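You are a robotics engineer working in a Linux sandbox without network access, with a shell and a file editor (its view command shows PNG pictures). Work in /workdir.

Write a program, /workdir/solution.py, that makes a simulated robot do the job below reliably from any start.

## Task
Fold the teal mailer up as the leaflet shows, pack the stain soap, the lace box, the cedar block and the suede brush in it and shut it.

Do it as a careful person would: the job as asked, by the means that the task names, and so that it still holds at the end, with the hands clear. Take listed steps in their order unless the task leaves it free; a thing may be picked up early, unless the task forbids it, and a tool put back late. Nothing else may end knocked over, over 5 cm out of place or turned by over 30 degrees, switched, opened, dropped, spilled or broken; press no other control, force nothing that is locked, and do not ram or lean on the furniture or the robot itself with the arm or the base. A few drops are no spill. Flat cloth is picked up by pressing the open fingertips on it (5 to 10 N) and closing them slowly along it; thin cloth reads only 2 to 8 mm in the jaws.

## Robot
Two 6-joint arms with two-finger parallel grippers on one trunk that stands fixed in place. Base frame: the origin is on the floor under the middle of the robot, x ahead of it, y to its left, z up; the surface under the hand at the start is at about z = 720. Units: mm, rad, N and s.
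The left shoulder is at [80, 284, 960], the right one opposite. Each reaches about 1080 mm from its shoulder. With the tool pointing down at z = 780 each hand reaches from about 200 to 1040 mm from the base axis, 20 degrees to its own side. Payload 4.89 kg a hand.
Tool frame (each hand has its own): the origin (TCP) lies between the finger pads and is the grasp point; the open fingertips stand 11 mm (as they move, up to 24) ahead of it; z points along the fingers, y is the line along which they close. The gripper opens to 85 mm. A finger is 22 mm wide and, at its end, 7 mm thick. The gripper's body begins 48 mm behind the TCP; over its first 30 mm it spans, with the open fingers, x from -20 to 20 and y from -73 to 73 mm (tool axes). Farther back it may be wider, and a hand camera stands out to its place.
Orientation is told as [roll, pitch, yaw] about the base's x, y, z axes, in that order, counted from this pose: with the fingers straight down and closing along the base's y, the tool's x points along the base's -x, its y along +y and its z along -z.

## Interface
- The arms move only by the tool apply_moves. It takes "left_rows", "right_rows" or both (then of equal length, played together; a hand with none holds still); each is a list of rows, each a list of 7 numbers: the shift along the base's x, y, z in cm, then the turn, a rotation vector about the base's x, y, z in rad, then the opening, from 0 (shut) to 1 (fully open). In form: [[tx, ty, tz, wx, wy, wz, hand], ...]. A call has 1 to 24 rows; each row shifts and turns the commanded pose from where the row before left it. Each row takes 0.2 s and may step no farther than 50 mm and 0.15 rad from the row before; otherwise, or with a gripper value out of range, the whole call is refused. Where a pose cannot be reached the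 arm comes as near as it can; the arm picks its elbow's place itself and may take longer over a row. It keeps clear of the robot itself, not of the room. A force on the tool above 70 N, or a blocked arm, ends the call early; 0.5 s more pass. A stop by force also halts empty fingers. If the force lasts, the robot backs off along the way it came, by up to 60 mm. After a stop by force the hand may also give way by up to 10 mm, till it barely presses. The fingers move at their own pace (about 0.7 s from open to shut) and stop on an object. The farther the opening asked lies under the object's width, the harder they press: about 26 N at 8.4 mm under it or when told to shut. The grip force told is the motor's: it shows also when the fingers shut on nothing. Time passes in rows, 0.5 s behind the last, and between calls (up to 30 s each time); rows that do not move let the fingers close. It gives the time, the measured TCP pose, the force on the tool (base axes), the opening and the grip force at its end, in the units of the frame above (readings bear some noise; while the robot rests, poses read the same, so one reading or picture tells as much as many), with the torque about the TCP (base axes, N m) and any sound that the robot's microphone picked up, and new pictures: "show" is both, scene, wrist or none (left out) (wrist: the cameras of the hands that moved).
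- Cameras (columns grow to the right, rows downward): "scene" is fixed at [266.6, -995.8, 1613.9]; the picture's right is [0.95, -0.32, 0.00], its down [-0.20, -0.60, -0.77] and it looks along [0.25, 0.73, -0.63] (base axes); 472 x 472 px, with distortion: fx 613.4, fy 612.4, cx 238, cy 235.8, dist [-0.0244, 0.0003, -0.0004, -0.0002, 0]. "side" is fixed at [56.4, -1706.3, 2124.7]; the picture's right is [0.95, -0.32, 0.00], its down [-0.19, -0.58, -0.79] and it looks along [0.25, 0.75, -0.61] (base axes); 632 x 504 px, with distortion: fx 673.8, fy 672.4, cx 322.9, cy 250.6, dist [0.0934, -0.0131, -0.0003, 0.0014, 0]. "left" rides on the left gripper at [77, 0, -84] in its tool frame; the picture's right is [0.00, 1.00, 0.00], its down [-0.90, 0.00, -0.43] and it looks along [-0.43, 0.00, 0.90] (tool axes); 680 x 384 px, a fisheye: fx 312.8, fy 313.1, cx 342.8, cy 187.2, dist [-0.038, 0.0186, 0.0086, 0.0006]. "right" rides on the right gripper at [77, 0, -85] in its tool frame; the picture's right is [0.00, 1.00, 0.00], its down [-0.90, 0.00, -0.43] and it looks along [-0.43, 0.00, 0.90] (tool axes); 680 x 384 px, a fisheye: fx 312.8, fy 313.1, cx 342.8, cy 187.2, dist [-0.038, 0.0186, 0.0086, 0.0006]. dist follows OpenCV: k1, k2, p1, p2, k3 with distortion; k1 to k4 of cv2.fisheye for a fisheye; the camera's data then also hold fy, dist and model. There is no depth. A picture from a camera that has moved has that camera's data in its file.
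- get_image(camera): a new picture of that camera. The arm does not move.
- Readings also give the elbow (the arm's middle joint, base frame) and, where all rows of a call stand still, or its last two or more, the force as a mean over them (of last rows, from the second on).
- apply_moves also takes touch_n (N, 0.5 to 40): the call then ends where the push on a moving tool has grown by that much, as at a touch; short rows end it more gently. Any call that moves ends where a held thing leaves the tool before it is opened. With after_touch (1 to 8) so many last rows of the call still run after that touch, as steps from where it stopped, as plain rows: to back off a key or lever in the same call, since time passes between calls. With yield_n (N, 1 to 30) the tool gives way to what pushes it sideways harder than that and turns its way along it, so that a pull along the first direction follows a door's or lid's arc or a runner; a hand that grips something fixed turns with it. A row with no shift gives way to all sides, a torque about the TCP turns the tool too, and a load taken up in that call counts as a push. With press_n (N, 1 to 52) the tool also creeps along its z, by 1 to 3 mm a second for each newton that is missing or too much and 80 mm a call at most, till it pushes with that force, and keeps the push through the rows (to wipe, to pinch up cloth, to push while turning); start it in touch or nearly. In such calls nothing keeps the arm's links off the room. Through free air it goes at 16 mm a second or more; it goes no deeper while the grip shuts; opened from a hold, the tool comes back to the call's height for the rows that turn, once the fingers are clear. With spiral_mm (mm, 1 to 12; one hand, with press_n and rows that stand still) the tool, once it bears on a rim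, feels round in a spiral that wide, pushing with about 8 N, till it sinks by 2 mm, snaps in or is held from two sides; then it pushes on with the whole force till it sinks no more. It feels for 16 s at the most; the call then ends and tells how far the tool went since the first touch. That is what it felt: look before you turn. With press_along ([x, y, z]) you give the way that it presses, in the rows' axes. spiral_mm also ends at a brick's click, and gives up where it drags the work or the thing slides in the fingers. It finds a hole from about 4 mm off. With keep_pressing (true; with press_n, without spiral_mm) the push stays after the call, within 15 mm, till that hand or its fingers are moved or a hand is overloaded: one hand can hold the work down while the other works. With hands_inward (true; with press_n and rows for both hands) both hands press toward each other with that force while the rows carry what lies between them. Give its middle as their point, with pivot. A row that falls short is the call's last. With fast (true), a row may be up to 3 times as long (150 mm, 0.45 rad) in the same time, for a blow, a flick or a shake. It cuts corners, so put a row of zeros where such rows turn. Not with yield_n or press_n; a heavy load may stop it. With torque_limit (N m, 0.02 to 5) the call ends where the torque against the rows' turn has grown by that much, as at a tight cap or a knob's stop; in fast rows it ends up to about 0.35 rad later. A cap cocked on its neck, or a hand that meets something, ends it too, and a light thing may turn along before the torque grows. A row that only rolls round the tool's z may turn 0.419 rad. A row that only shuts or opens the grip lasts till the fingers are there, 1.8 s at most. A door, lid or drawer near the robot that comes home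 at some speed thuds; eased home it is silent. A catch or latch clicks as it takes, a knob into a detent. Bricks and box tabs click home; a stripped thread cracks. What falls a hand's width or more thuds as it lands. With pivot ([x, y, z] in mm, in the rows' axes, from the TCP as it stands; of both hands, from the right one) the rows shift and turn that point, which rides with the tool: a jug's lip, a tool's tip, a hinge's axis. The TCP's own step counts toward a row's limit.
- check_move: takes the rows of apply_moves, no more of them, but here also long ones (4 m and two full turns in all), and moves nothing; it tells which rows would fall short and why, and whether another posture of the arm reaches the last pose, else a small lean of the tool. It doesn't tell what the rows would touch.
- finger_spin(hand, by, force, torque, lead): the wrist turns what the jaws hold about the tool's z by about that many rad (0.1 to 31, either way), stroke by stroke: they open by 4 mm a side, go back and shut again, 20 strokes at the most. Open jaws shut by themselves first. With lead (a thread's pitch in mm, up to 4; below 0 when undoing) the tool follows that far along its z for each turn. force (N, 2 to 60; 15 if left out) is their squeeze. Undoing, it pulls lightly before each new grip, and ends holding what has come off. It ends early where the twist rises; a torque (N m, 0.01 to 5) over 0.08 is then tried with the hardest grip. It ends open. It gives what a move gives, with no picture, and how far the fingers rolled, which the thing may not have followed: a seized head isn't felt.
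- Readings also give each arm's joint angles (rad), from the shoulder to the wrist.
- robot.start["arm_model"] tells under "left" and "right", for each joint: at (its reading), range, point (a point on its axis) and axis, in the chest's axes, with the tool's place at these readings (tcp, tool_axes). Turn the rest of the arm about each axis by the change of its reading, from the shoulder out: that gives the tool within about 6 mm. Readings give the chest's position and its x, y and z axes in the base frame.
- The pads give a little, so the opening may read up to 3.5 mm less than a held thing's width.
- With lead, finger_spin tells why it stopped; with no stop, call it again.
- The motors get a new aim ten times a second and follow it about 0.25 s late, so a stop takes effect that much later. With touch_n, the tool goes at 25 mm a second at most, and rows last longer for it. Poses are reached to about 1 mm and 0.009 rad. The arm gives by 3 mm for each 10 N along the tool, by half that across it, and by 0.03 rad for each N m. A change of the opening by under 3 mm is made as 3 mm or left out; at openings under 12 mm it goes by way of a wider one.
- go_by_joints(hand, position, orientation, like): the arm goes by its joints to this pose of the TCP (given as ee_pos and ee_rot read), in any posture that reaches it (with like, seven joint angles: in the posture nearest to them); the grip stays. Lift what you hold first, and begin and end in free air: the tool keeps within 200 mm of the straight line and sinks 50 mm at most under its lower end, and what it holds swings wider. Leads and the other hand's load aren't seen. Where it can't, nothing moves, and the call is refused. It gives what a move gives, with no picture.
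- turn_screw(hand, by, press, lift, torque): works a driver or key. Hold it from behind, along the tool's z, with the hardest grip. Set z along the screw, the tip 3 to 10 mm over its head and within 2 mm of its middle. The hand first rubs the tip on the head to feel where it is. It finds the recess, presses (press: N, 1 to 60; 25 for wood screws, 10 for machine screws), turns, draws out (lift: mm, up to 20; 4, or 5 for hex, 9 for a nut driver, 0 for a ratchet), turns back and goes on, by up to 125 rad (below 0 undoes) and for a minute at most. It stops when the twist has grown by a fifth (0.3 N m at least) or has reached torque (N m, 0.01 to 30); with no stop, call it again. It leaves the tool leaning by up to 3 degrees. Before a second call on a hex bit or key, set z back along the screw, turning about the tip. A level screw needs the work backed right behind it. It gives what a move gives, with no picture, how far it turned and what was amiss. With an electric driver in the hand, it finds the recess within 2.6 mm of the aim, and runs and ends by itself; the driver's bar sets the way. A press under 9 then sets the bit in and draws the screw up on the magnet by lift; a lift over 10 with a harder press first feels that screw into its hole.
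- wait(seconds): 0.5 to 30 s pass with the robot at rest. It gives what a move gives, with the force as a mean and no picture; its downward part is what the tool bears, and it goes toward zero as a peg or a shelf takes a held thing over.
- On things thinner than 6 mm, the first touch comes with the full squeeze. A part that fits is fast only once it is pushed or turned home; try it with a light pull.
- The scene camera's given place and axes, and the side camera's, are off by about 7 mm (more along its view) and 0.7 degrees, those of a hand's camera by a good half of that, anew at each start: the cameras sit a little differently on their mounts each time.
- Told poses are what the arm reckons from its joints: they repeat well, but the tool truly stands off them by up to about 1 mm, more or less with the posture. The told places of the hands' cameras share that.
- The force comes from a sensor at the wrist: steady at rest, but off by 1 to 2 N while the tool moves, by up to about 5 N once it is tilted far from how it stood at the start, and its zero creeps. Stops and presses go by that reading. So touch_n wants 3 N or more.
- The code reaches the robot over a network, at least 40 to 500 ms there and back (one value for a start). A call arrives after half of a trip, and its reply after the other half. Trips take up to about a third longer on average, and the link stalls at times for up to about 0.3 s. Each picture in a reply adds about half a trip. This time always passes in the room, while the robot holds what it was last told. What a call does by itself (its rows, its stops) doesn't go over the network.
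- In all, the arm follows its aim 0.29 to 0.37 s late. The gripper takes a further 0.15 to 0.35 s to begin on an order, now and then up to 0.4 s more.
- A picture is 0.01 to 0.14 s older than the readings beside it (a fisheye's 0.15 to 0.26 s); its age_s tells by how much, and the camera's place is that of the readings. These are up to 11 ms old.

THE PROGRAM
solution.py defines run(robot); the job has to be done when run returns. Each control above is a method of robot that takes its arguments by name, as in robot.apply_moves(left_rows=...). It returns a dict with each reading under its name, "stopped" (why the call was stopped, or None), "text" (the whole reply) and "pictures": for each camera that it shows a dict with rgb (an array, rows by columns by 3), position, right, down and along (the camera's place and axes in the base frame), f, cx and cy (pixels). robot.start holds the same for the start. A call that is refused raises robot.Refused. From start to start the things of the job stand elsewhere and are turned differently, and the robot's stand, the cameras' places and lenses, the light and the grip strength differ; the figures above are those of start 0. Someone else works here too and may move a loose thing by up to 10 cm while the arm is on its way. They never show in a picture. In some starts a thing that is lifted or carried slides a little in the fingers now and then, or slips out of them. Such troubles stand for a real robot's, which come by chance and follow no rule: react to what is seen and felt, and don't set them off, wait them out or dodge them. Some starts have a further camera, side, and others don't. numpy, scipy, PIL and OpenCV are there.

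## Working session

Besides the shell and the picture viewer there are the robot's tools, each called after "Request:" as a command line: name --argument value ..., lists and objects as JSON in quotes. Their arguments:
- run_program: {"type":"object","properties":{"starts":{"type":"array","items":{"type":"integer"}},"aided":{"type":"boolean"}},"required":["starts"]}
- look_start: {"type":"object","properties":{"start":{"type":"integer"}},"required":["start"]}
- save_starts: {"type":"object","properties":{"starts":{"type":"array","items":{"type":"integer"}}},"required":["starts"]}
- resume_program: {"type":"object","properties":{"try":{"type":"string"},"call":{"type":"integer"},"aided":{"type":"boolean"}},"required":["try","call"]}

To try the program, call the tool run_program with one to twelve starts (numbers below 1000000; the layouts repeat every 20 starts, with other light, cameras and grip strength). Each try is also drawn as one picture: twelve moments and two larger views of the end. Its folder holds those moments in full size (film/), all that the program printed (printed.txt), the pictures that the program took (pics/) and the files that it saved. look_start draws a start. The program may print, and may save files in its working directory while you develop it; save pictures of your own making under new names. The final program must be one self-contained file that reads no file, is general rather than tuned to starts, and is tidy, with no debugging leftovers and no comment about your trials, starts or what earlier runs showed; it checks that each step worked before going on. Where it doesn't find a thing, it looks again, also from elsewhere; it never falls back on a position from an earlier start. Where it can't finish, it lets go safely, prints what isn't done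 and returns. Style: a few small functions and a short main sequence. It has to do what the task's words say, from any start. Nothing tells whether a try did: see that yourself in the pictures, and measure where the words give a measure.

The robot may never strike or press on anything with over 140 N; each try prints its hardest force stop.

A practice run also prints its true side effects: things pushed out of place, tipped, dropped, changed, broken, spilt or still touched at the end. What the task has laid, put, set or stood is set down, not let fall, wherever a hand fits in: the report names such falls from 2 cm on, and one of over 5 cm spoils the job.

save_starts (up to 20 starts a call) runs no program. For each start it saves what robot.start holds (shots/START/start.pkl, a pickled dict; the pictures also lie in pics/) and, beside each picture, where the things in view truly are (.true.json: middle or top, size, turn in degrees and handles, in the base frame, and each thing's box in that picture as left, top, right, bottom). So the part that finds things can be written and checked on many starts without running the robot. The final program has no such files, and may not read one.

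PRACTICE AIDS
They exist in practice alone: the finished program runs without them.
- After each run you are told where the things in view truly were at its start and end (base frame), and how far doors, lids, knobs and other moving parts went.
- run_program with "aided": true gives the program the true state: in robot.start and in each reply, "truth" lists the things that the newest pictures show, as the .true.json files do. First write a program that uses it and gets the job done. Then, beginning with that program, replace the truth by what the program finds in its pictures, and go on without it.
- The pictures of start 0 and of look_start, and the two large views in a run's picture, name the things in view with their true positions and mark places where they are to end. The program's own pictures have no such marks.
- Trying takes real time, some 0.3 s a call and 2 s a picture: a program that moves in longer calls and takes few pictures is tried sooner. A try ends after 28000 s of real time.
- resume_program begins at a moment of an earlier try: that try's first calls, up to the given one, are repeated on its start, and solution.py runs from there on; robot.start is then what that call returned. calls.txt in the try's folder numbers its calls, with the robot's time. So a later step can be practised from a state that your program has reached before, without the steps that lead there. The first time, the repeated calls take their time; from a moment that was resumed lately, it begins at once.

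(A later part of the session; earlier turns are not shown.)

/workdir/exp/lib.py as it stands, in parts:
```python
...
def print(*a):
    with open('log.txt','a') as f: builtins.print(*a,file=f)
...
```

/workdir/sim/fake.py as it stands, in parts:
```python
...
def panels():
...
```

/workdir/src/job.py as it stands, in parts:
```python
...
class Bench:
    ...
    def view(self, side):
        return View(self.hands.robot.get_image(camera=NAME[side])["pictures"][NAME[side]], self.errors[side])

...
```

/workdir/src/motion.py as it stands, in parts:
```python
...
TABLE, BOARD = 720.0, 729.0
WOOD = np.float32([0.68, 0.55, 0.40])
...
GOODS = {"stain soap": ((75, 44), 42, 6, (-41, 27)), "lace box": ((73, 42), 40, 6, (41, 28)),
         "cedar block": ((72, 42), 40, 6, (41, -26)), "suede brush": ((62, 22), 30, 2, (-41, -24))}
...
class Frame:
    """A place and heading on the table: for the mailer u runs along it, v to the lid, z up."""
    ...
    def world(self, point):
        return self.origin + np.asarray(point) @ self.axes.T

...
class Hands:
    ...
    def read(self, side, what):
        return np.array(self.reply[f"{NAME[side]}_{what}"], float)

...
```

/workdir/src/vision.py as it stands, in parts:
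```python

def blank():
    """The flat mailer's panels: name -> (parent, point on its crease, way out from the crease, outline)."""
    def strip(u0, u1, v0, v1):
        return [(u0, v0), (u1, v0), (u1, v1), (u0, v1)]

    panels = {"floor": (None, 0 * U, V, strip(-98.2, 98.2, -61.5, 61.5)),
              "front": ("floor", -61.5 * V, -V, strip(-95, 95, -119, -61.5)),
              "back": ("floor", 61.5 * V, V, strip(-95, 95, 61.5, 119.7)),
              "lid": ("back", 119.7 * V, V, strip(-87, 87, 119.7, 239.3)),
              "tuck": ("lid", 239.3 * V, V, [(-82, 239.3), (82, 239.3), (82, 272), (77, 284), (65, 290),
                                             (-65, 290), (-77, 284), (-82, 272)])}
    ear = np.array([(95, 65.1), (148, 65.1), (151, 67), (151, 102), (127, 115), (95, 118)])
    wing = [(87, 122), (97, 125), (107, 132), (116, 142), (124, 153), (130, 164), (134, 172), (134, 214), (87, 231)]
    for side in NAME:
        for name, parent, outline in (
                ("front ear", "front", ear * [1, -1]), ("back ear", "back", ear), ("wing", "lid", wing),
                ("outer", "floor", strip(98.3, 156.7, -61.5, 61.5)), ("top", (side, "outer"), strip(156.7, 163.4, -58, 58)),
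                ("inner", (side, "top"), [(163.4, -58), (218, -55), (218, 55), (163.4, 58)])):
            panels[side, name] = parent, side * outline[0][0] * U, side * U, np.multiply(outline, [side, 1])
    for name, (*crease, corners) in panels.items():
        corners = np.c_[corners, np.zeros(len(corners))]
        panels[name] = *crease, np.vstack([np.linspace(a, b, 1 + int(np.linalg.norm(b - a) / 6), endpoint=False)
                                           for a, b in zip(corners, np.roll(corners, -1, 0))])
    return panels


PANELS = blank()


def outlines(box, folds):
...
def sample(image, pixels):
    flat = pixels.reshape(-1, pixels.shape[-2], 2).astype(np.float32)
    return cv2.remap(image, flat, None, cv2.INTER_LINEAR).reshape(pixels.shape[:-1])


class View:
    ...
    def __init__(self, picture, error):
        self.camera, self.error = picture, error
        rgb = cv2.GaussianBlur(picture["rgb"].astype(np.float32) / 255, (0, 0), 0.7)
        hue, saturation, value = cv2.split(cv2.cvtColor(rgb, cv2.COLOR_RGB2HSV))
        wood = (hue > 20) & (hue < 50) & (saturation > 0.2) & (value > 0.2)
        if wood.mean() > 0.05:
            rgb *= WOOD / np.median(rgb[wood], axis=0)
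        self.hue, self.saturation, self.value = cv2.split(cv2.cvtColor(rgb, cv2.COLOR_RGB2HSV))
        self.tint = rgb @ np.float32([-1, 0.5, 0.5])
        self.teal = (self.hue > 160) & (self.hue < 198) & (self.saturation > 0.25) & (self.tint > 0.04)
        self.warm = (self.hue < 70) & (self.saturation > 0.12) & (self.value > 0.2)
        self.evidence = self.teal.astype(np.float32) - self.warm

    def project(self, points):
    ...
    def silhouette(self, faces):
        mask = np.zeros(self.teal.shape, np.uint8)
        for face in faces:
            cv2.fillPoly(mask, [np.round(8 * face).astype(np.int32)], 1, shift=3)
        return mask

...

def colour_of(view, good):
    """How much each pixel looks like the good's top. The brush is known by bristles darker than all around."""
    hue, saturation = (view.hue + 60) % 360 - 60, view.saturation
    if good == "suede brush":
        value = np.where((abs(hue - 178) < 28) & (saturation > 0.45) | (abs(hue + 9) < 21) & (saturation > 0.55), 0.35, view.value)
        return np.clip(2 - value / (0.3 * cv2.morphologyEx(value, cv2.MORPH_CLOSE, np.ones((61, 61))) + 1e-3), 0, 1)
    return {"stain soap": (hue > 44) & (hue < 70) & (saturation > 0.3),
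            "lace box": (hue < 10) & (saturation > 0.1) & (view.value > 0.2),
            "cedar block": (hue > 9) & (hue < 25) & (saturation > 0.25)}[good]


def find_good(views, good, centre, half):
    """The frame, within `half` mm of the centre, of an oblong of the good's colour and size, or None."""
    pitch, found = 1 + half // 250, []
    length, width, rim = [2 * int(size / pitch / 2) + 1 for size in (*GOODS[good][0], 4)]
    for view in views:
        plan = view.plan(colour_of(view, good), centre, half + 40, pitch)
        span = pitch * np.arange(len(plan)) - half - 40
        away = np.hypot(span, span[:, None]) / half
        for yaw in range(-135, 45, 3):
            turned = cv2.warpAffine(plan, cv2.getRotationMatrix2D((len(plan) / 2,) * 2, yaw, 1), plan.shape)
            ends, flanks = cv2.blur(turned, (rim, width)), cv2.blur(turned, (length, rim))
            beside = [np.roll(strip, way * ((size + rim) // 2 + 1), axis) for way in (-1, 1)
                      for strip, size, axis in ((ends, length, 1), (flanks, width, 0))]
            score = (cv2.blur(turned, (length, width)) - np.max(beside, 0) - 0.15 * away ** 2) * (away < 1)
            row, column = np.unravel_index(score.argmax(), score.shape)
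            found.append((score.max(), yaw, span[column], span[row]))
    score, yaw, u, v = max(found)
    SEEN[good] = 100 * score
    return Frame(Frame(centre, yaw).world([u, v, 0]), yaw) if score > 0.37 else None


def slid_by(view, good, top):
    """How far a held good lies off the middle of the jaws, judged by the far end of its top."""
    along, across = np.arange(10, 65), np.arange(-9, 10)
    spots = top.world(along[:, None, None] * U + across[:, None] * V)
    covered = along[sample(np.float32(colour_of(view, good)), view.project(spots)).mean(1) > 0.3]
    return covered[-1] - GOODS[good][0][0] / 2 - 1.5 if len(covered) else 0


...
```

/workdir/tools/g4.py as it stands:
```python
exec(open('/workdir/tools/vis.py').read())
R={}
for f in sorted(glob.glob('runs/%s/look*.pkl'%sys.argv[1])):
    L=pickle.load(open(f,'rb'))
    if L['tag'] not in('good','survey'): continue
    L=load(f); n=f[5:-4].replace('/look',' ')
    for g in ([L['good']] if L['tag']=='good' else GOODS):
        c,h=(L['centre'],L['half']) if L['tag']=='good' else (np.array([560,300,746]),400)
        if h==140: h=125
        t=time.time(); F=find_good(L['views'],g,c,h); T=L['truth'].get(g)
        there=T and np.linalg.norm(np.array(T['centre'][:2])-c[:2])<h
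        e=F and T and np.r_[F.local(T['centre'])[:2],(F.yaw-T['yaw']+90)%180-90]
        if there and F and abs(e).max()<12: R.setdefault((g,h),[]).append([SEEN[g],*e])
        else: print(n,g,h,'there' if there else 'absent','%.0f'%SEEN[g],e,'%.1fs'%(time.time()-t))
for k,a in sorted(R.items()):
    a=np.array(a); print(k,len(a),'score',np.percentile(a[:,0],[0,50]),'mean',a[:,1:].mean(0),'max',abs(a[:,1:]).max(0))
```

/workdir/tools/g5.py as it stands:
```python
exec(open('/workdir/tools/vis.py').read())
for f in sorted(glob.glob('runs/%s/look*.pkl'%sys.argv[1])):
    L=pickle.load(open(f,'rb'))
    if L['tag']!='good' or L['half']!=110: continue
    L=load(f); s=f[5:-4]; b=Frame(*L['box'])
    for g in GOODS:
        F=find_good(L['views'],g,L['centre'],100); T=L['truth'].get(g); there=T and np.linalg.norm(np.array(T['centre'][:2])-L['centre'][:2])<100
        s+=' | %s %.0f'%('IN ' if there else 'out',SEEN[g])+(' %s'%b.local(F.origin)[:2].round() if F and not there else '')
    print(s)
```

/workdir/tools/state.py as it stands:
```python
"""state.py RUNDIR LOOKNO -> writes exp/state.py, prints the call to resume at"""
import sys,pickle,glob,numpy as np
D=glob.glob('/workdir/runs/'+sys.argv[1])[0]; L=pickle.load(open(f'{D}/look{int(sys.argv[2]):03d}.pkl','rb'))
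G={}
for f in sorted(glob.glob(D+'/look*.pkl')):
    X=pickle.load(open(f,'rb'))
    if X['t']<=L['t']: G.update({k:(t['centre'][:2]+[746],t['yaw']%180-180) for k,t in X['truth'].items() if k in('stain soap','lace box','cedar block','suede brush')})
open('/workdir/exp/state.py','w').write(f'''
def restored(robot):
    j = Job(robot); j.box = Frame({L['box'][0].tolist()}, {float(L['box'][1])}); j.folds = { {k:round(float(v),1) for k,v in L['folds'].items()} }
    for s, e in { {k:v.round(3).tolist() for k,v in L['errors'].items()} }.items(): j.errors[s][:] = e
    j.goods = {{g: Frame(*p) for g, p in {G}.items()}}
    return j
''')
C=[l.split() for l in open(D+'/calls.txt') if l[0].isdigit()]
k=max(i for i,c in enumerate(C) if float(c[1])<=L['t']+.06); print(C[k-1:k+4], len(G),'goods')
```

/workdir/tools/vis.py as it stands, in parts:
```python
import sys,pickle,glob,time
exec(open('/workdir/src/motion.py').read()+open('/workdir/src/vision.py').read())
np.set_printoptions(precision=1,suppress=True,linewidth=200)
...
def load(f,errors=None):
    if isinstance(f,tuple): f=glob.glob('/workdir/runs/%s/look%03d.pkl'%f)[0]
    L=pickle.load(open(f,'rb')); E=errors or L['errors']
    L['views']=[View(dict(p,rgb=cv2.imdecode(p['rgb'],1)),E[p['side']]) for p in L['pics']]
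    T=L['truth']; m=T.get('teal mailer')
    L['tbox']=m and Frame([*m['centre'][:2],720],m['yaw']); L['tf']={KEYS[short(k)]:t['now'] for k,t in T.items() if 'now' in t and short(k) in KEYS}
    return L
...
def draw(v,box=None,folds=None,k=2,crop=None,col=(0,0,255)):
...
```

```bash
cd /workdir && cp src/vision.py src/vision_v5.py && python3 - <<'E'
s=open('src/vision.py').read()
old=s[s.index("        wood = (hue > 20)"):s.index("        self.hue, self.saturation")]
new='''        wood = (hue > 20) & (hue < 50) & (saturation > 0.2) & (value > 0.2) & (self.silhouette([self.project(TABLE_TOP)]) > 0)
        if wood.mean() > 0.05:
            rgb *= WOOD / np.median(rgb[wood], axis=0)
'''
s=s.replace(old,new)
s=s.replace("mask = np.zeros(self.teal.shape, np.uint8)","mask = np.zeros(self.camera[\"rgb\"].shape[:2], np.uint8)")
s=s.replace('''        corners = np.c_[corners, np.zeros(len(corners))]
        panels[name] = *crease, np.vstack([np.linspace(a, b, 1 + int(np.linalg.norm(b - a) / 6), endpoint=False)
                                           for a, b in zip(corners, np.roll(corners, -1, 0))])
    return panels
''','''        panels[name] = *crease, border(corners)
    return panels
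''')
s=s.replace('''    for name, (*crease, corners) in panels.items():
        panels[name] = *crease, border(corners)
    return panels
''','''    return {name: (*crease, border(corners)) for name, (*crease, corners) in panels.items()}
''')
s=s.replace('''

def blank():
    """The flat mailer's panels: name -> (parent, point on its crease, way out from the crease, outline)."""
    def strip(u0, u1, v0, v1):
        return [(u0, v0), (u1, v0), (u1, v1), (u0, v1)]

''','''

def strip(u0, u1, v0, v1):
    return [(u0, v0), (u1, v0), (u1, v1), (u0, v1)]


def border(corners):
    """Closely spaced points round a flat shape."""
    corners = np.c_[corners, np.zeros(len(corners))]
    return np.vstack([np.linspace(a, b, 1 + int(np.linalg.norm(b - a) / 6), endpoint=False)
                      for a, b in zip(corners, np.roll(corners, -1, 0))])


def blank():
    """The flat mailer's panels: name -> (parent, point on its crease, way out from the crease, outline)."""
''')
s=s.replace("PANELS = blank()\n","PANELS = blank()\nTABLE_TOP = border(strip(250, 950, -550, 580)) + TABLE * Z\n")
s=s.replace("for strip, size, axis in ((ends","for band, size, axis in ((ends").replace("np.roll(strip, way","np.roll(band, way")
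open('src/vision.py','w').write(s)
E
cat > tools/v3.py <<'E'
exec(open('/workdir/tools/vis.py').read())
R={}
for f in sorted(glob.glob('runs/0[34]*/look*.pkl')):
    L=pickle.load(open(f,'rb'))
    if L['tag'] not in('survey','good'): continue
    L=load(f)
    for G in GOODS:
      if G not in L['truth'] or L['tag']=='good' and L['good']!=G: continue
      T=L['truth'][G]; F=Frame(np.array(T['centre'])+[0,0,9],T['yaw'])
      for v in L['views']:
        g=np.array([[u,w,0] for u in range(-30,31,5) for w in range(-16,17,4)],float)
        px=v.project(F.world(g))[None]
        ring=np.array([[u,w,-17] for u in(-52,52) for w in range(-16,17,4)],float); pr=v.project(F.world(ring))[None]
        s=lambda p:[np.median(sample(x,p)) for x in((v.hue+60)%360-60,v.saturation*100,v.value*100)]
        R.setdefault(G,[]).append(s(px)); 
        if T['centre'][2]>733 and L['tag']=='survey': R.setdefault('board',[]).append(s(pr))
        a=s(px)
        if G=='stain soap' and (a[1]<35 or a[0]<46): print(f[5:-4],L['tag'],L['views'].index(v),np.round(a),'board',np.round(s(pr)))
for k,a in R.items(): print(k,len(a),*np.percentile(a,[0,3,50,97,100],axis=0).T.round())
E
python3 tools/v3.py
```

```text
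035_start6/look000 survey 0 [52. 14. 98.] board [42. 17. 86.]
039_start16/look000 survey 1 [46. 65. 55.] board [36. 40. 49.]
040_start16/look000 survey 1 [46. 65. 55.] board [36. 39. 49.]
040_start36/look000 survey 1 [46. 66. 56.] board [37. 39. 54.]
040_start6/look000 survey 0 [57.  9. 92.] board [42. 16. 86.]
041_start16/look000 survey 1 [46. 65. 55.] board [36. 40. 49.]
stain soap 68 [46. 46. 48. 57. 63.] [ 9. 37. 62. 73. 74.] [ 44.  47.  78. 102. 125.]
board 192 [18. 20. 35. 64. 68.] [ 8. 11. 25. 39. 41.] [ 35.  49.  71. 103. 123.]
lace box 79 [-3. -1.  4.  7.  7.] [ 0.  5. 64. 77. 82.] [  0.  10.  67.  89. 100.]
cedar block 77 [ 0.  4. 18. 22. 24.] [ 0. 10. 53. 61. 62.] [ 0. 12. 65. 89. 96.]
suede brush 87 [  0.   0.  32.  57. 181.] [ 0.  0. 32. 45. 62.] [ 0.  0. 27. 56. 59.]
```

```bash
cd /workdir && python3 - <<'E'
s=open('src/vision.py').read()
s=s.replace('(hue > 44) & (hue < 70) & (saturation > 0.3),','(hue > 43) & (hue < 75) & (saturation * (hue - 40) > 1),')
open('src/vision.py','w').write(s)
E
python3 tools/g4.py '0[34]*' 2>&1 | tail -50; python3 tools/g5.py '0[34]*'
```

```text
035_start6 000 suede brush 400 there 69 [13.1  0.6 -4. ] 0.3s
039_start0 000 stain soap 400 there 53 [  4.9   6.5 -14. ] 0.3s
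039_start16 000 cedar block 400 there 65 [-20.3  16.5   9. ] 0.3s
039_start16 000 suede brush 400 there 63 [-22.1  11.1  -3. ] 0.3s
039_start18 025 cedar block 110 absent 1 None 0.1s
039_start18 026 cedar block 110 absent 0 None 0.1s
039_start18 027 cedar block 110 absent 2 None 0.1s
039_start18 036 suede brush 125 there 47 [  2.4   2.  -18. ] 0.1s
039_start4 015 stain soap 125 there 29 None 0.1s
039_start4 016 stain soap 125 there 25 None 0.1s
039_start7 022 lace box 110 absent -0 None 0.1s
039_start7 023 lace box 110 absent -0 None 0.1s
039_start7 024 lace box 110 absent -0 None 0.1s
039_start7 043 suede brush 125 absent 14 None 0.1s
039_start7 044 suede brush 125 absent 17 None 0.1s
039_start7 046 suede brush 400 there 36 None 0.3s
039_start7 048 suede brush 125 absent 7 None 0.1s
039_start7 049 suede brush 125 absent 8 None 0.1s
039_start7 051 suede brush 400 there 33 None 0.4s
039_start7 053 suede brush 125 absent 21 None 0.1s
040_start16 000 cedar block 400 there 64 [-19.2  17.   12. ] 0.4s
040_start16 000 suede brush 400 there 63 [-22.1  11.1  -3. ] 0.3s
040_start36 000 suede brush 400 there 73 [-18.1   9.1  -3. ] 0.3s
041_start16 000 cedar block 400 there 65 [-20.3  16.5   9. ] 0.3s
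041_start16 000 suede brush 400 there 63 [-22.1  11.1  -3. ] 0.4s
('cedar block', 100) 1 score [88. 88.] mean [1.  1.3 0. ] max [1.  1.3 0. ]
('cedar block', 110) 5 score [82.3 83.7] mean [-2.  -0.5  0. ] max [2.9 1.6 1. ]
('cedar block', 125) 18 score [83.1 88.4] mean [ 1.7  0.7 -0.3] max [6.4 2.5 2. ]
('cedar block', 400) 21 score [74.5 89.2] mean [ 0.3  2.9 -0.2] max [10.1  7.7  4. ]
('lace box', 110) 5 score [80.1 82.1] mean [-2.4  1.8  1. ] max [3.6 2.4 2. ]
('lace box', 125) 21 score [69.  84.9] mean [0.3 1.  0.5] max [3.  5.9 4. ]
('lace box', 400) 24 score [84.2 90.4] mean [ 0.5  2.1 -0.3] max [ 9.1 10.4  4. ]
('stain soap', 110) 5 score [87.  88.8] mean [-2.   1.3  0.4] max [4.2 2.2 2. ]
('stain soap', 125) 13 score [67.9 89.4] mean [-1.2 -0.1 -0.1] max [4.4 2.  2. ]
('stain soap', 400) 22 score [81.9 90.9] mean [1.1 0.2 0.5] max [10.9  8.3  5. ]
('suede brush', 100) 1 score [39.3 39.3] mean [3.5 4.  7. ] max [3.5 4.  7. ]
('suede brush', 110) 8 score [51.3 56.2] mean [-0.9 -0.6 -0.9] max [3.1 3.4 6. ]
('suede brush', 125) 18 score [62.4 81. ] mean [ 0.3  0.9 -0.8] max [3.2 2.5 6. ]
('suede brush', 400) 19 score [39.3 79.8] mean [ 1.4  3.1 -0.3] max [ 9.9 10.   4. ]
038_start14/look008 | IN  87 | out -0 | out -0 | out 8
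038_start14/look012 | IN  88 | IN  82 | out 1 | out 13
038_start14/look016 | IN  91 | IN  78 | IN  83 | out 14
038_start14/look020 | IN  84 | IN  79 | IN  84 | IN  52
039_start16/look019 | IN  86 | out -0 | out -0 | out 17
039_start16/look023 | IN  79 | IN  83 | out 3 | out 23
039_start16/look027 | IN  86 | IN  81 | IN  83 | out 21
039_start16/look031 | IN  85 | IN  82 | IN  83 | IN  61
039_start18/look017 | IN  88 | out -0 | out -0 | out 17
039_start18/look021 | IN  74 | IN  82 | out 0 | out 19
039_start18/look025 | IN  83 | IN  82 | out 1 | out 21
039_start18/look026 | IN  91 | IN  71 | out 0 | out 13
039_start18/look027 | IN  73 | IN  83 | out 2 | out 23
039_start18/look033 | IN  85 | IN  81 | IN  84 | out 22
039_start18/look038 | IN  80 | IN  81 | IN  84 | IN  55
039_start4/look017 | IN  92 | out -0 | out -0 | out 17
039_start4/look022 | IN  75 | IN  81 | out 0 | out 20
039_start4/look026 | IN  80 | IN  80 | IN  82 | out 21
039_start4/look030 | IN  87 | IN  79 | IN  82 | IN  56
039_start7/look018 | IN  93 | out -0 | out -0 | out 17
039_start7/look022 | IN  93 | out -0 | out -0 | out 17
039_start7/look023 | IN  93 | out -0 | out -0 | out 27
039_start7/look024 | IN  89 | out -0 | out -0 | out 23
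039_start7/look032 | IN  81 | IN  80 | out 1 | out 20
039_start7/look036 | IN  81 | IN  78 | IN  84 | out 21
039_start7/look040 | IN  87 | IN  80 | IN  85 | IN  58
039_start7/look045 | IN  85 | IN  77 | IN  84 | IN  53
039_start7/look050 | IN  85 | IN  78 | IN  84 | IN  51
039_start7/look054 | IN  77 | IN  78 | IN  84 | IN  56
```

```bash
cd /workdir && cat > tools/v3.py <<'E'
exec(open('/workdir/tools/vis.py').read())
ims=[]
for k in eval(sys.argv[1]):
    L=load(k); v=L['views'][0]; g=L['good']; print(k,g,L['centre'],L['truth'][g]['centre'],L['truth'][g]['yaw'])
    im=draw(v,k=1); m=np.uint8(255*colour_of(v,g))
    ims.append(np.hstack([im,cv2.cvtColor(m,cv2.COLOR_GRAY2BGR)]))
cv2.imwrite('/tmp/a.png',np.vstack(ims))
E
python3 tools/v3.py "[('039_start4',15),('039_start18',36),('043_start18',1)]" ; ls runs/043_start18
```

```text
('039_start4', 15) stain soap [700.8 312.7 746. ] [700.0, 313.0, 738.0] 115.0
('039_start18', 36) suede brush [575.8 418.2 746. ] [578.0, 416.0, 737.0] -66.0
('043_start18', 1) suede brush [578. 416. 746.] [578.0, 416.0, 737.0] -66.0
calls.txt
film
film.png
log.txt
look000.pkl
look001.pkl
look002.pkl
look003.pkl
look004.pkl
look005.pkl
look006.pkl
pics
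printed.txt
solution.py
```

View /tmp/a.png

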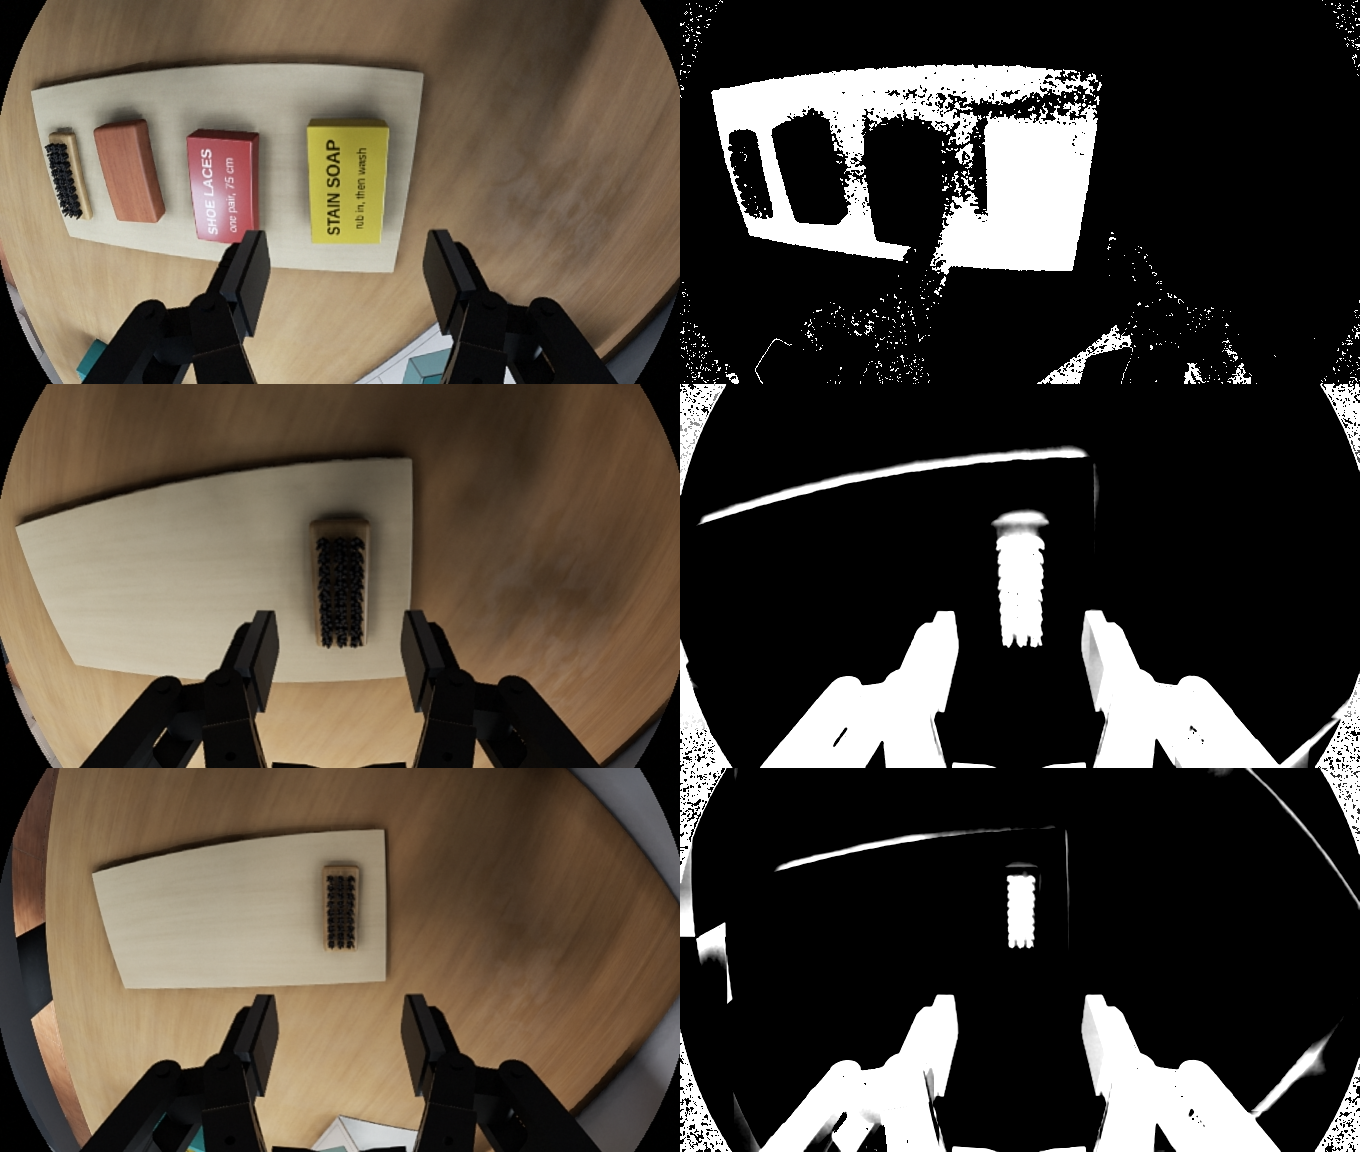

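```bash
cd /workdir && python3 - <<'E'
s=open('src/vision.py').read()
a=s.index("def colour_of"); b=s.index("def find_good")
s=s[:a]+'''def cues(view, good):
    """Maps of how much each pixel looks like the good's top: close by, and in glare or from afar."""
    hue, saturation = (view.hue + 60) % 360 - 60, view.saturation
    if good == "suede brush":
        value = np.where((abs(hue - 178) < 28) & (saturation > 0.45) | (abs(hue + 9) < 21) & (saturation > 0.55), 0.35, view.value)
        around = cv2.morphologyEx(value, cv2.MORPH_CLOSE, np.ones((61, 61))) + 1e-3
        return [np.clip(2 - value / around / black, 0, 1) for black in (0.19, 0.3)]
    return {"stain soap": [(hue > 43) & (hue < 70) & (saturation > 0.3), (hue > 48) & (hue < 75) & (view.value > 0.6)],
            "lace box": [(hue < 10) & (saturation > 0.1) & (view.value > 0.2)],
            "cedar block": [(hue > 9) & (hue < 25) & (saturation > 0.25)]}[good]


'''+s[b:]
s=s.replace('''    for view in views:
        plan = view.plan(colour_of(view, good), centre, half + 40, pitch)
''','''    for plan in [view.plan(cue, centre, half + 40, pitch) for view in views for cue in cues(view, good)]:
''')
s=s.replace("np.float32(colour_of(view, good))","np.float32(cues(view, good)[0])")
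open('src/vision.py','w').write(s)
E
python3 tools/g4.py '0[34]*' 2>&1 | tail -50; python3 tools/g5.py '0[34]*' | awk '{print $1,$3,$4,$(NF-1),$NF}' | column -c 200
```

```text
039_start16 000 cedar block 400 there 65 [-20.3  16.5   9. ] 0.2s
039_start18 025 cedar block 110 absent 1 None 0.1s
039_start18 026 cedar block 110 absent 0 None 0.1s
039_start18 027 cedar block 110 absent 2 None 0.1s
039_start7 022 lace box 110 absent -0 None 0.1s
039_start7 023 lace box 110 absent -0 None 0.1s
039_start7 024 lace box 110 absent -0 None 0.1s
039_start7 043 suede brush 125 absent 14 None 0.2s
039_start7 044 suede brush 125 absent 17 None 0.1s
039_start7 048 suede brush 125 absent 7 None 0.1s
039_start7 049 suede brush 125 absent 8 None 0.2s
039_start7 053 suede brush 125 absent 20 None 0.1s
040_start16 000 cedar block 400 there 64 [-19.2  17.   12. ] 0.3s
040_start16 000 suede brush 400 there 63 [-22.1  11.1  -3. ] 0.5s
040_start36 000 suede brush 400 there 73 [-18.1   9.1  -3. ] 0.5s
041_start16 000 cedar block 400 there 65 [-20.3  16.5   9. ] 0.3s
('cedar block', 100) 1 score [88. 88.] mean [1.  1.3 0. ] max [1.  1.3 0. ]
('cedar block', 110) 5 score [82.3 83.7] mean [-2.  -0.5  0. ] max [2.9 1.6 1. ]
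('cedar block', 125) 18 score [83.1 88.4] mean [ 1.7  0.7 -0.3] max [6.4 2.5 2. ]
('cedar block', 400) 21 score [74.5 89.2] mean [ 0.3  2.9 -0.2] max [10.1  7.7  4. ]
('lace box', 110) 5 score [80.1 82.1] mean [-2.4  1.8  1. ] max [3.6 2.4 2. ]
('lace box', 125) 21 score [69.  84.9] mean [0.3 1.  0.5] max [3.  5.9 4. ]
('lace box', 400) 24 score [84.2 90.4] mean [ 0.5  2.1 -0.3] max [ 9.1 10.4  4. ]
('stain soap', 110) 5 score [87.8 92. ] mean [-1.6  1.3 -0.2] max [3.2 2.2 2. ]
('stain soap', 125) 15 score [64.8 89.4] mean [-0.7  0.1  0.2] max [3.4 1.  2. ]
('stain soap', 400) 23 score [81.9 89. ] mean [0.9 0.3 0.1] max [10.9  8.3  5. ]
('suede brush', 100) 1 score [39.2 39.2] mean [3.5 4.  7. ] max [3.5 4.  7. ]
('suede brush', 110) 8 score [51.3 56.3] mean [-0.9 -0.6 -0.9] max [3.1 3.4 6. ]
('suede brush', 125) 19 score [77.6 80.5] mean [ 0.4  0.9 -0.3] max [3.3 2.5 2. ]
('suede brush', 400) 24 score [58.6 79.8] mean [ 1.1  2.8 -0.2] max [ 9.9 10.   6. ]bash: column: command not found
```

```bash
cd /workdir && cat > tools/v3.py <<'E'
exec(open('/workdir/tools/vis.py').read())
ims=[]
for k in eval(sys.argv[1]):
    L=load(k); v=L['views'][0]; g=L['good']; print(k,g,L['centre'],L['truth'].get(g))
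    c=L['centre']
    row=[np.dstack([v.plan(v.camera['rgb'][...,i],c,110,.55) for i in(2,1,0)])]+[np.dstack([255*v.plan(m,c,110,.55)]*3) for m in cues(v,g)]
    ims.append(np.uint8(np.clip(np.hstack(row),0,255)))
cv2.imwrite('/tmp/a.png',np.vstack(ims))
E
python3 tools/v3.py "[('043_start18',6),('039_start7',50)]"
```

```text
Traceback (most recent call last):
  File "/workdir/tools/v3.py", line 4, in <module>
    L=load(k); v=L['views'][0]; g=L['good']; print(k,g,L['centre'],L['truth'].get(g))
                                  ~^^^^^^^^
KeyError: 'good'
```

View /tmp/a.png

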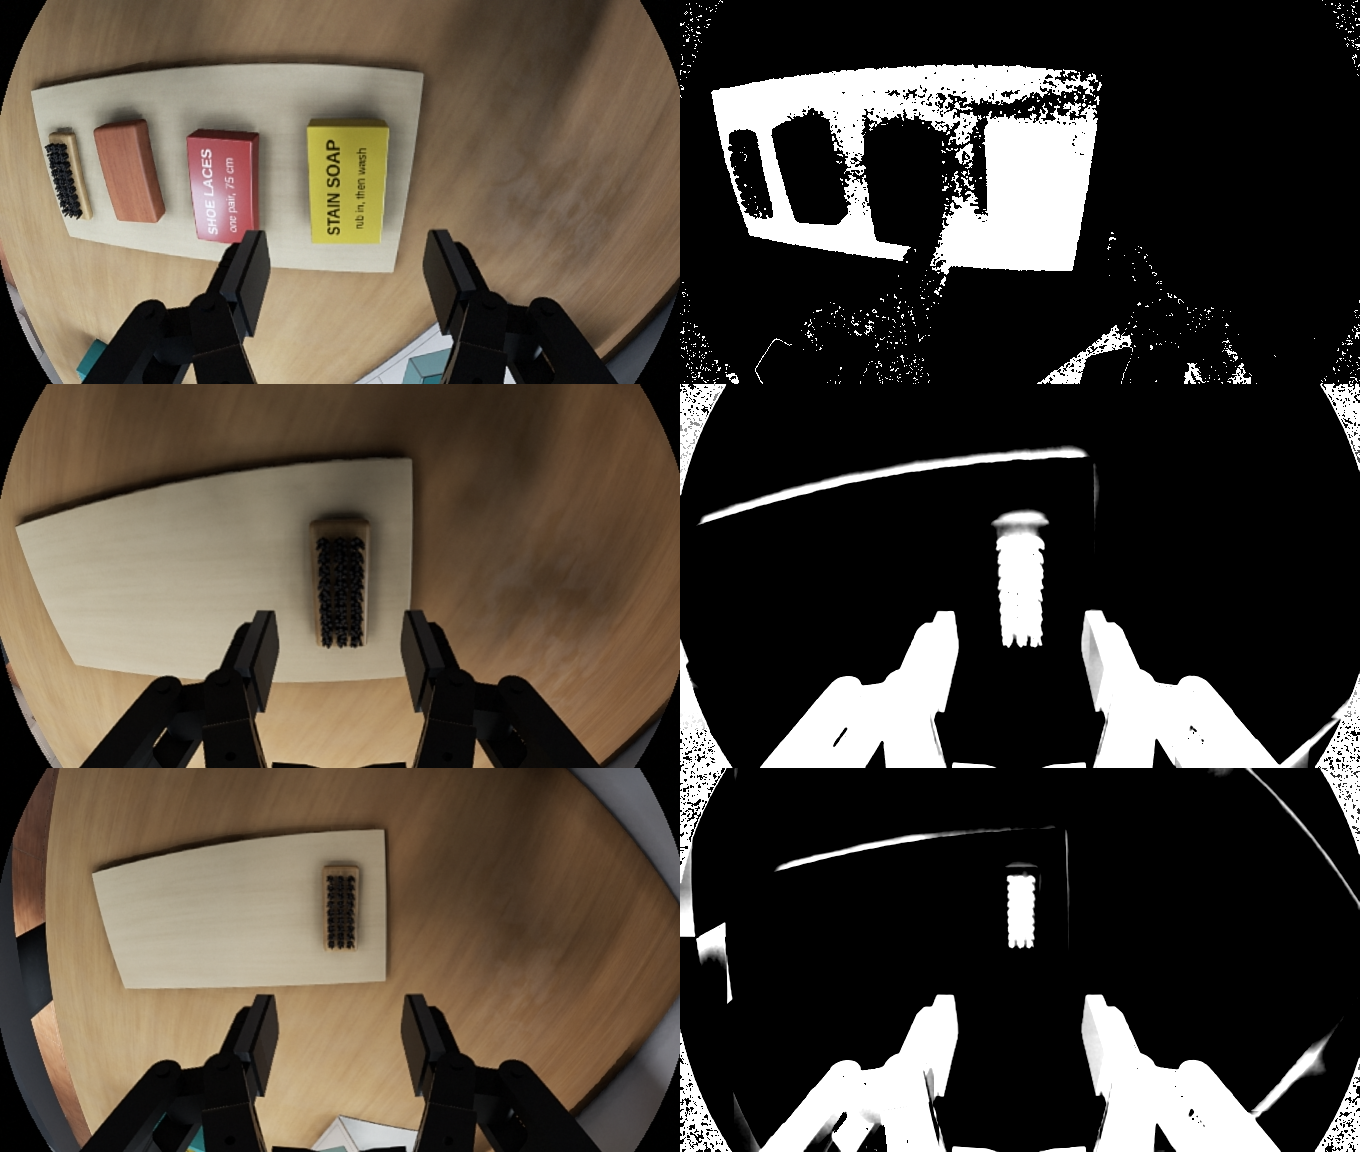

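```bash
cd /workdir && G='suede' ./lg 043 | head; python3 tools/v3.py "[('043_start18',4),('039_start7',50)]"
```

```text
== 043_start18
 suede#1 h=150 sc 83 at [-499 94] 25 err [-0.4 0.9] 0 z737
 suede#2 h=70 sc 74 at [-500 93] 25 err [-1.7 1.4] 0 z737
 suede#3 h=45 sc 62 at [-501 93] 22 err [-1.2 2.7] -3 z737
 suede#4 h=0 sc 40 at [-39 -29] 7 err [-4.4 3.1] 7 z731
('043_start18', 4) suede brush [473.9 -80.2 740. ] {'name': 'suede brush', 'centre': [450.0, -44.0, 731.0], 'size': [75.0, 30.0, 17.0], 'yaw': -91.0, 'tilt': 0, 'foot_top_z': [723.0, 740.0]}
('039_start7', 50) suede brush [545.8 -86.8 740. ] {'name': 'suede brush', 'centre': [520.0, -125.0, 731.0], 'size': [75.0, 30.0, 17.0], 'yaw': 87.0, 'tilt': 0, 'foot_top_z': [723.0, 740.0]}
```

View /tmp/a.png

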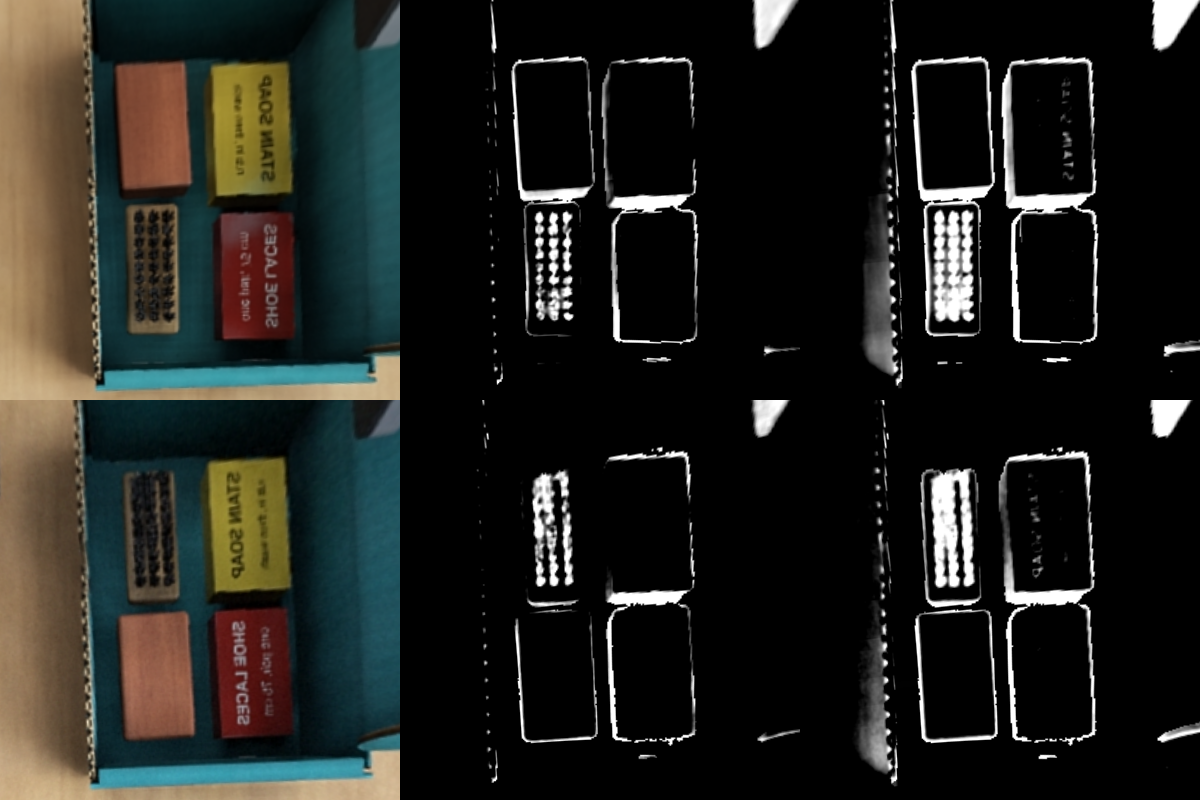

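```bash
cd /workdir && python3 - <<'E'
s=open('src/vision.py').read()
s=s.replace('''        value = np.where((abs(hue - 178) < 28) & (saturation > 0.45) | (abs(hue + 9) < 21) & (saturation > 0.55), 0.35, view.value)
''','''        coloured = np.uint8((abs(hue - 178) < 28) & (saturation > 0.45) | (abs(hue + 9) < 21) & (saturation > 0.55))
        coloured = cv2.dilate(cv2.erode(coloured, np.ones((3, 3))), np.ones((7, 7)))
        value = cv2.morphologyEx(np.where(coloured, 0.35, view.value), cv2.MORPH_OPEN, np.ones((3, 3)))
''')
open('src/vision.py','w').write(s)
E
python3 tools/g4.py '0[34]*' 2>&1 | grep brush; python3 tools/g5.py '0[34]*' | awk '{printf "%s %s, ", $(NF-1),$NF}'
```

```text
039_start16 000 suede brush 400 there 61 [-22.1  11.1  -3. ] 0.5s
039_start7 043 suede brush 125 absent 13 None 0.1s
039_start7 044 suede brush 125 absent 17 None 0.1s
039_start7 048 suede brush 125 absent 7 None 0.1s
039_start7 049 suede brush 125 absent 8 None 0.1s
039_start7 053 suede brush 125 absent 11 None 0.1s
040_start16 000 suede brush 400 there 62 [-22.1  11.1  -3. ] 0.5s
040_start36 000 suede brush 400 there 71 [-18.1   9.1  -3. ] 0.5s
041_start16 000 suede brush 400 there 61 [-22.1  11.1  -3. ] 0.5s
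('suede brush', 100) 1 score [43.3 43.3] mean [ 3.1  2.3 -2. ] max [3.1 2.3 2. ]
('suede brush', 110) 8 score [62.2 70.7] mean [ 0.   0.1 -0.5] max [2.1 1.2 6. ]
('suede brush', 125) 19 score [79.6 82.2] mean [ 0.4  0.8 -0.3] max [3.3 2.3 2. ]
('suede brush', 400) 22 score [40.2 80.7] mean [ 1.4  3.7 -0.1] max [ 8. 10.  4.]
out 3, out 4, out 5, IN 62, out 11, out 14, out 14, IN 71, out 12, out 13, out 14, out 6, out 15, out 14, IN 64, out 11, out 14, out 15, IN 72, out 11, out 11, out 6, out 16, out 13, out 15, IN 71, IN 69, IN 68, IN 73, 
```

```bash
cd /workdir && sed -i 's/if score > 0.37 else/if score > 0.35 else/' src/vision.py && cat tools/v2.py && (time python3 tools/v2.py '04[01]*') 2>&1 | tail -40
```

```text
exec(open('/workdir/tools/vis.py').read())
import sys
for pat in sys.argv[1:]:
  for f in sorted(glob.glob('runs/%s/look*.pkl'%pat)):
    L=pickle.load(open(f,'rb'))
    if L['tag']!='look': continue
    L=load(f); o,y,folds,unsure=L['prior']; t=time.time()
    loose=L.get('loose',{'front','back','lid','tuck'})
    if '038' in f: loose={'lid','tuck'}; folds.update(front=90,back=90); folds.update({(s,'top'):92 for s in(-1,1) if folds[s,'top']>50}); folds.update({(s,'inner'):88 for s in(-1,1) if folds[s,'top']>50})
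    b,fo,n=locate(L['views'],Frame(o,y),folds,loose,unsure)
    s=f[5:].replace('/look',' ')[:-4]+' n=%d'%n
    if L['tbox']: s+=' err %s was %s'%(err(b,L['tbox']),err(Frame(*L['box']),L['tbox']))
    for c,k in KEYS.items():
        if k in unsure or k in L['tf'] and abs(L['tf'][k]-fo[k])>5: s+=' %s=%.0f/%s'%(c,fo[k],'%.0f'%L['tf'][k] if k in L['tf'] else '?')
    print(s, 'F%.0f B%.0f L%.0f'%(fo['front'],fo['back'],fo['lid']),'%.1fs'%(time.time()-t))
040_start11 002 n=269 err [-0.5  1.4 -0.4] was [-0.5  1.5 -0.4] FW=13/15 F13 B-0 L1 0.9s
040_start16 002 n=271 err [0.7 0.8 0.4] was [0.7 0.8 0.4] FW=7/7 F7 B-0 L1 0.9s
040_start2 002 n=267 err [-1.3  0.6  0.3] was [-1.3  0.6  0.3] FW=0/0 F0 B0 L0 0.9s
040_start36 002 n=275 err [0.3 2.4 0.4] was [0.3 2.4 0.4] FW=4/3 F4 B-0 L1 0.9s
040_start6 002 n=277 err [-1.2  1.2 -0.3] was [-1.2  1.2 -0.3] FW=3/3 F3 B-1 L2 0.9s
040_start7 002 n=270 err [-0.7  0.1  0.6] was [-0.7  0.2  0.6] FW=1/1 F1 B-1 L1 0.9s

real	0m5.970s
user	0m6.109s
sys	0m0.040s
```

```bash
cd /workdir && cat exp/state.py | head -20; ./mk f1 && tail -5 solution.py
```

```text
def restored(robot):
    j = Job(robot); j.box = Frame([473.88250819396774, -80.208685453452, 720.0], -91.1361584278826); j.folds = {'floor': 0.0, 'front': 90.0, 'back': 90.0, 'lid': -18.6, 'tuck': 67.1, (-1, 'front ear'): 89.0, (-1, 'back ear'): 89.0, (-1, 'wing'): 94.0, (-1, 'outer'): 90.0, (-1, 'top'): 92.0, (-1, 'inner'): 88.0, (1, 'front ear'): 89.0, (1, 'back ear'): 89.0, (1, 'wing'): 94.0, (1, 'outer'): 90.0, (1, 'top'): 92.0, (1, 'inner'): 88.0}
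    for s, e in {-1: [1.047, 1.38, 1.01, 0.222, 0.391, -0.028], 1: [-0.527, 0.025, 3.116, 0.465, -0.39, -0.099]}.items(): j.errors[s][:] = e
    j.goods = {g: Frame(*p) for g, p in {'stain soap': ([503.0, -119.0, 746], -92.0), 'lace box': ([507.0, -38.0, 746], -91.0), 'cedar block': ([439.0, -53.0, 746], -93.0), 'suede brush': ([578.0, 416.0, 746], -66.0)}.items()}
    return j
    for s, e in {-1: [1.047, 1.38, 1.01, 0.222, 0.391, -0.028], 1: [-0.527, 0.025, 3.116, 0.465, -0.39, -0.099]}.items(): j.errors[s][:] = e
    j.goods = {g: Frame(*p) for g, p in {'stain soap': ([503.0, -119.0, 746], -92.0), 'lace box': ([507.0, -38.0, 746], -91.0), 'cedar block': ([439.0, -53.0, 746], -93.0), 'suede brush': ([578.0, 416.0, 746], -66.0)}.items()}
    return j
ONLY=('LIW','LOW','LWT','RIW','ROW','RWT')
DBG={'raised':('right','left')}
```

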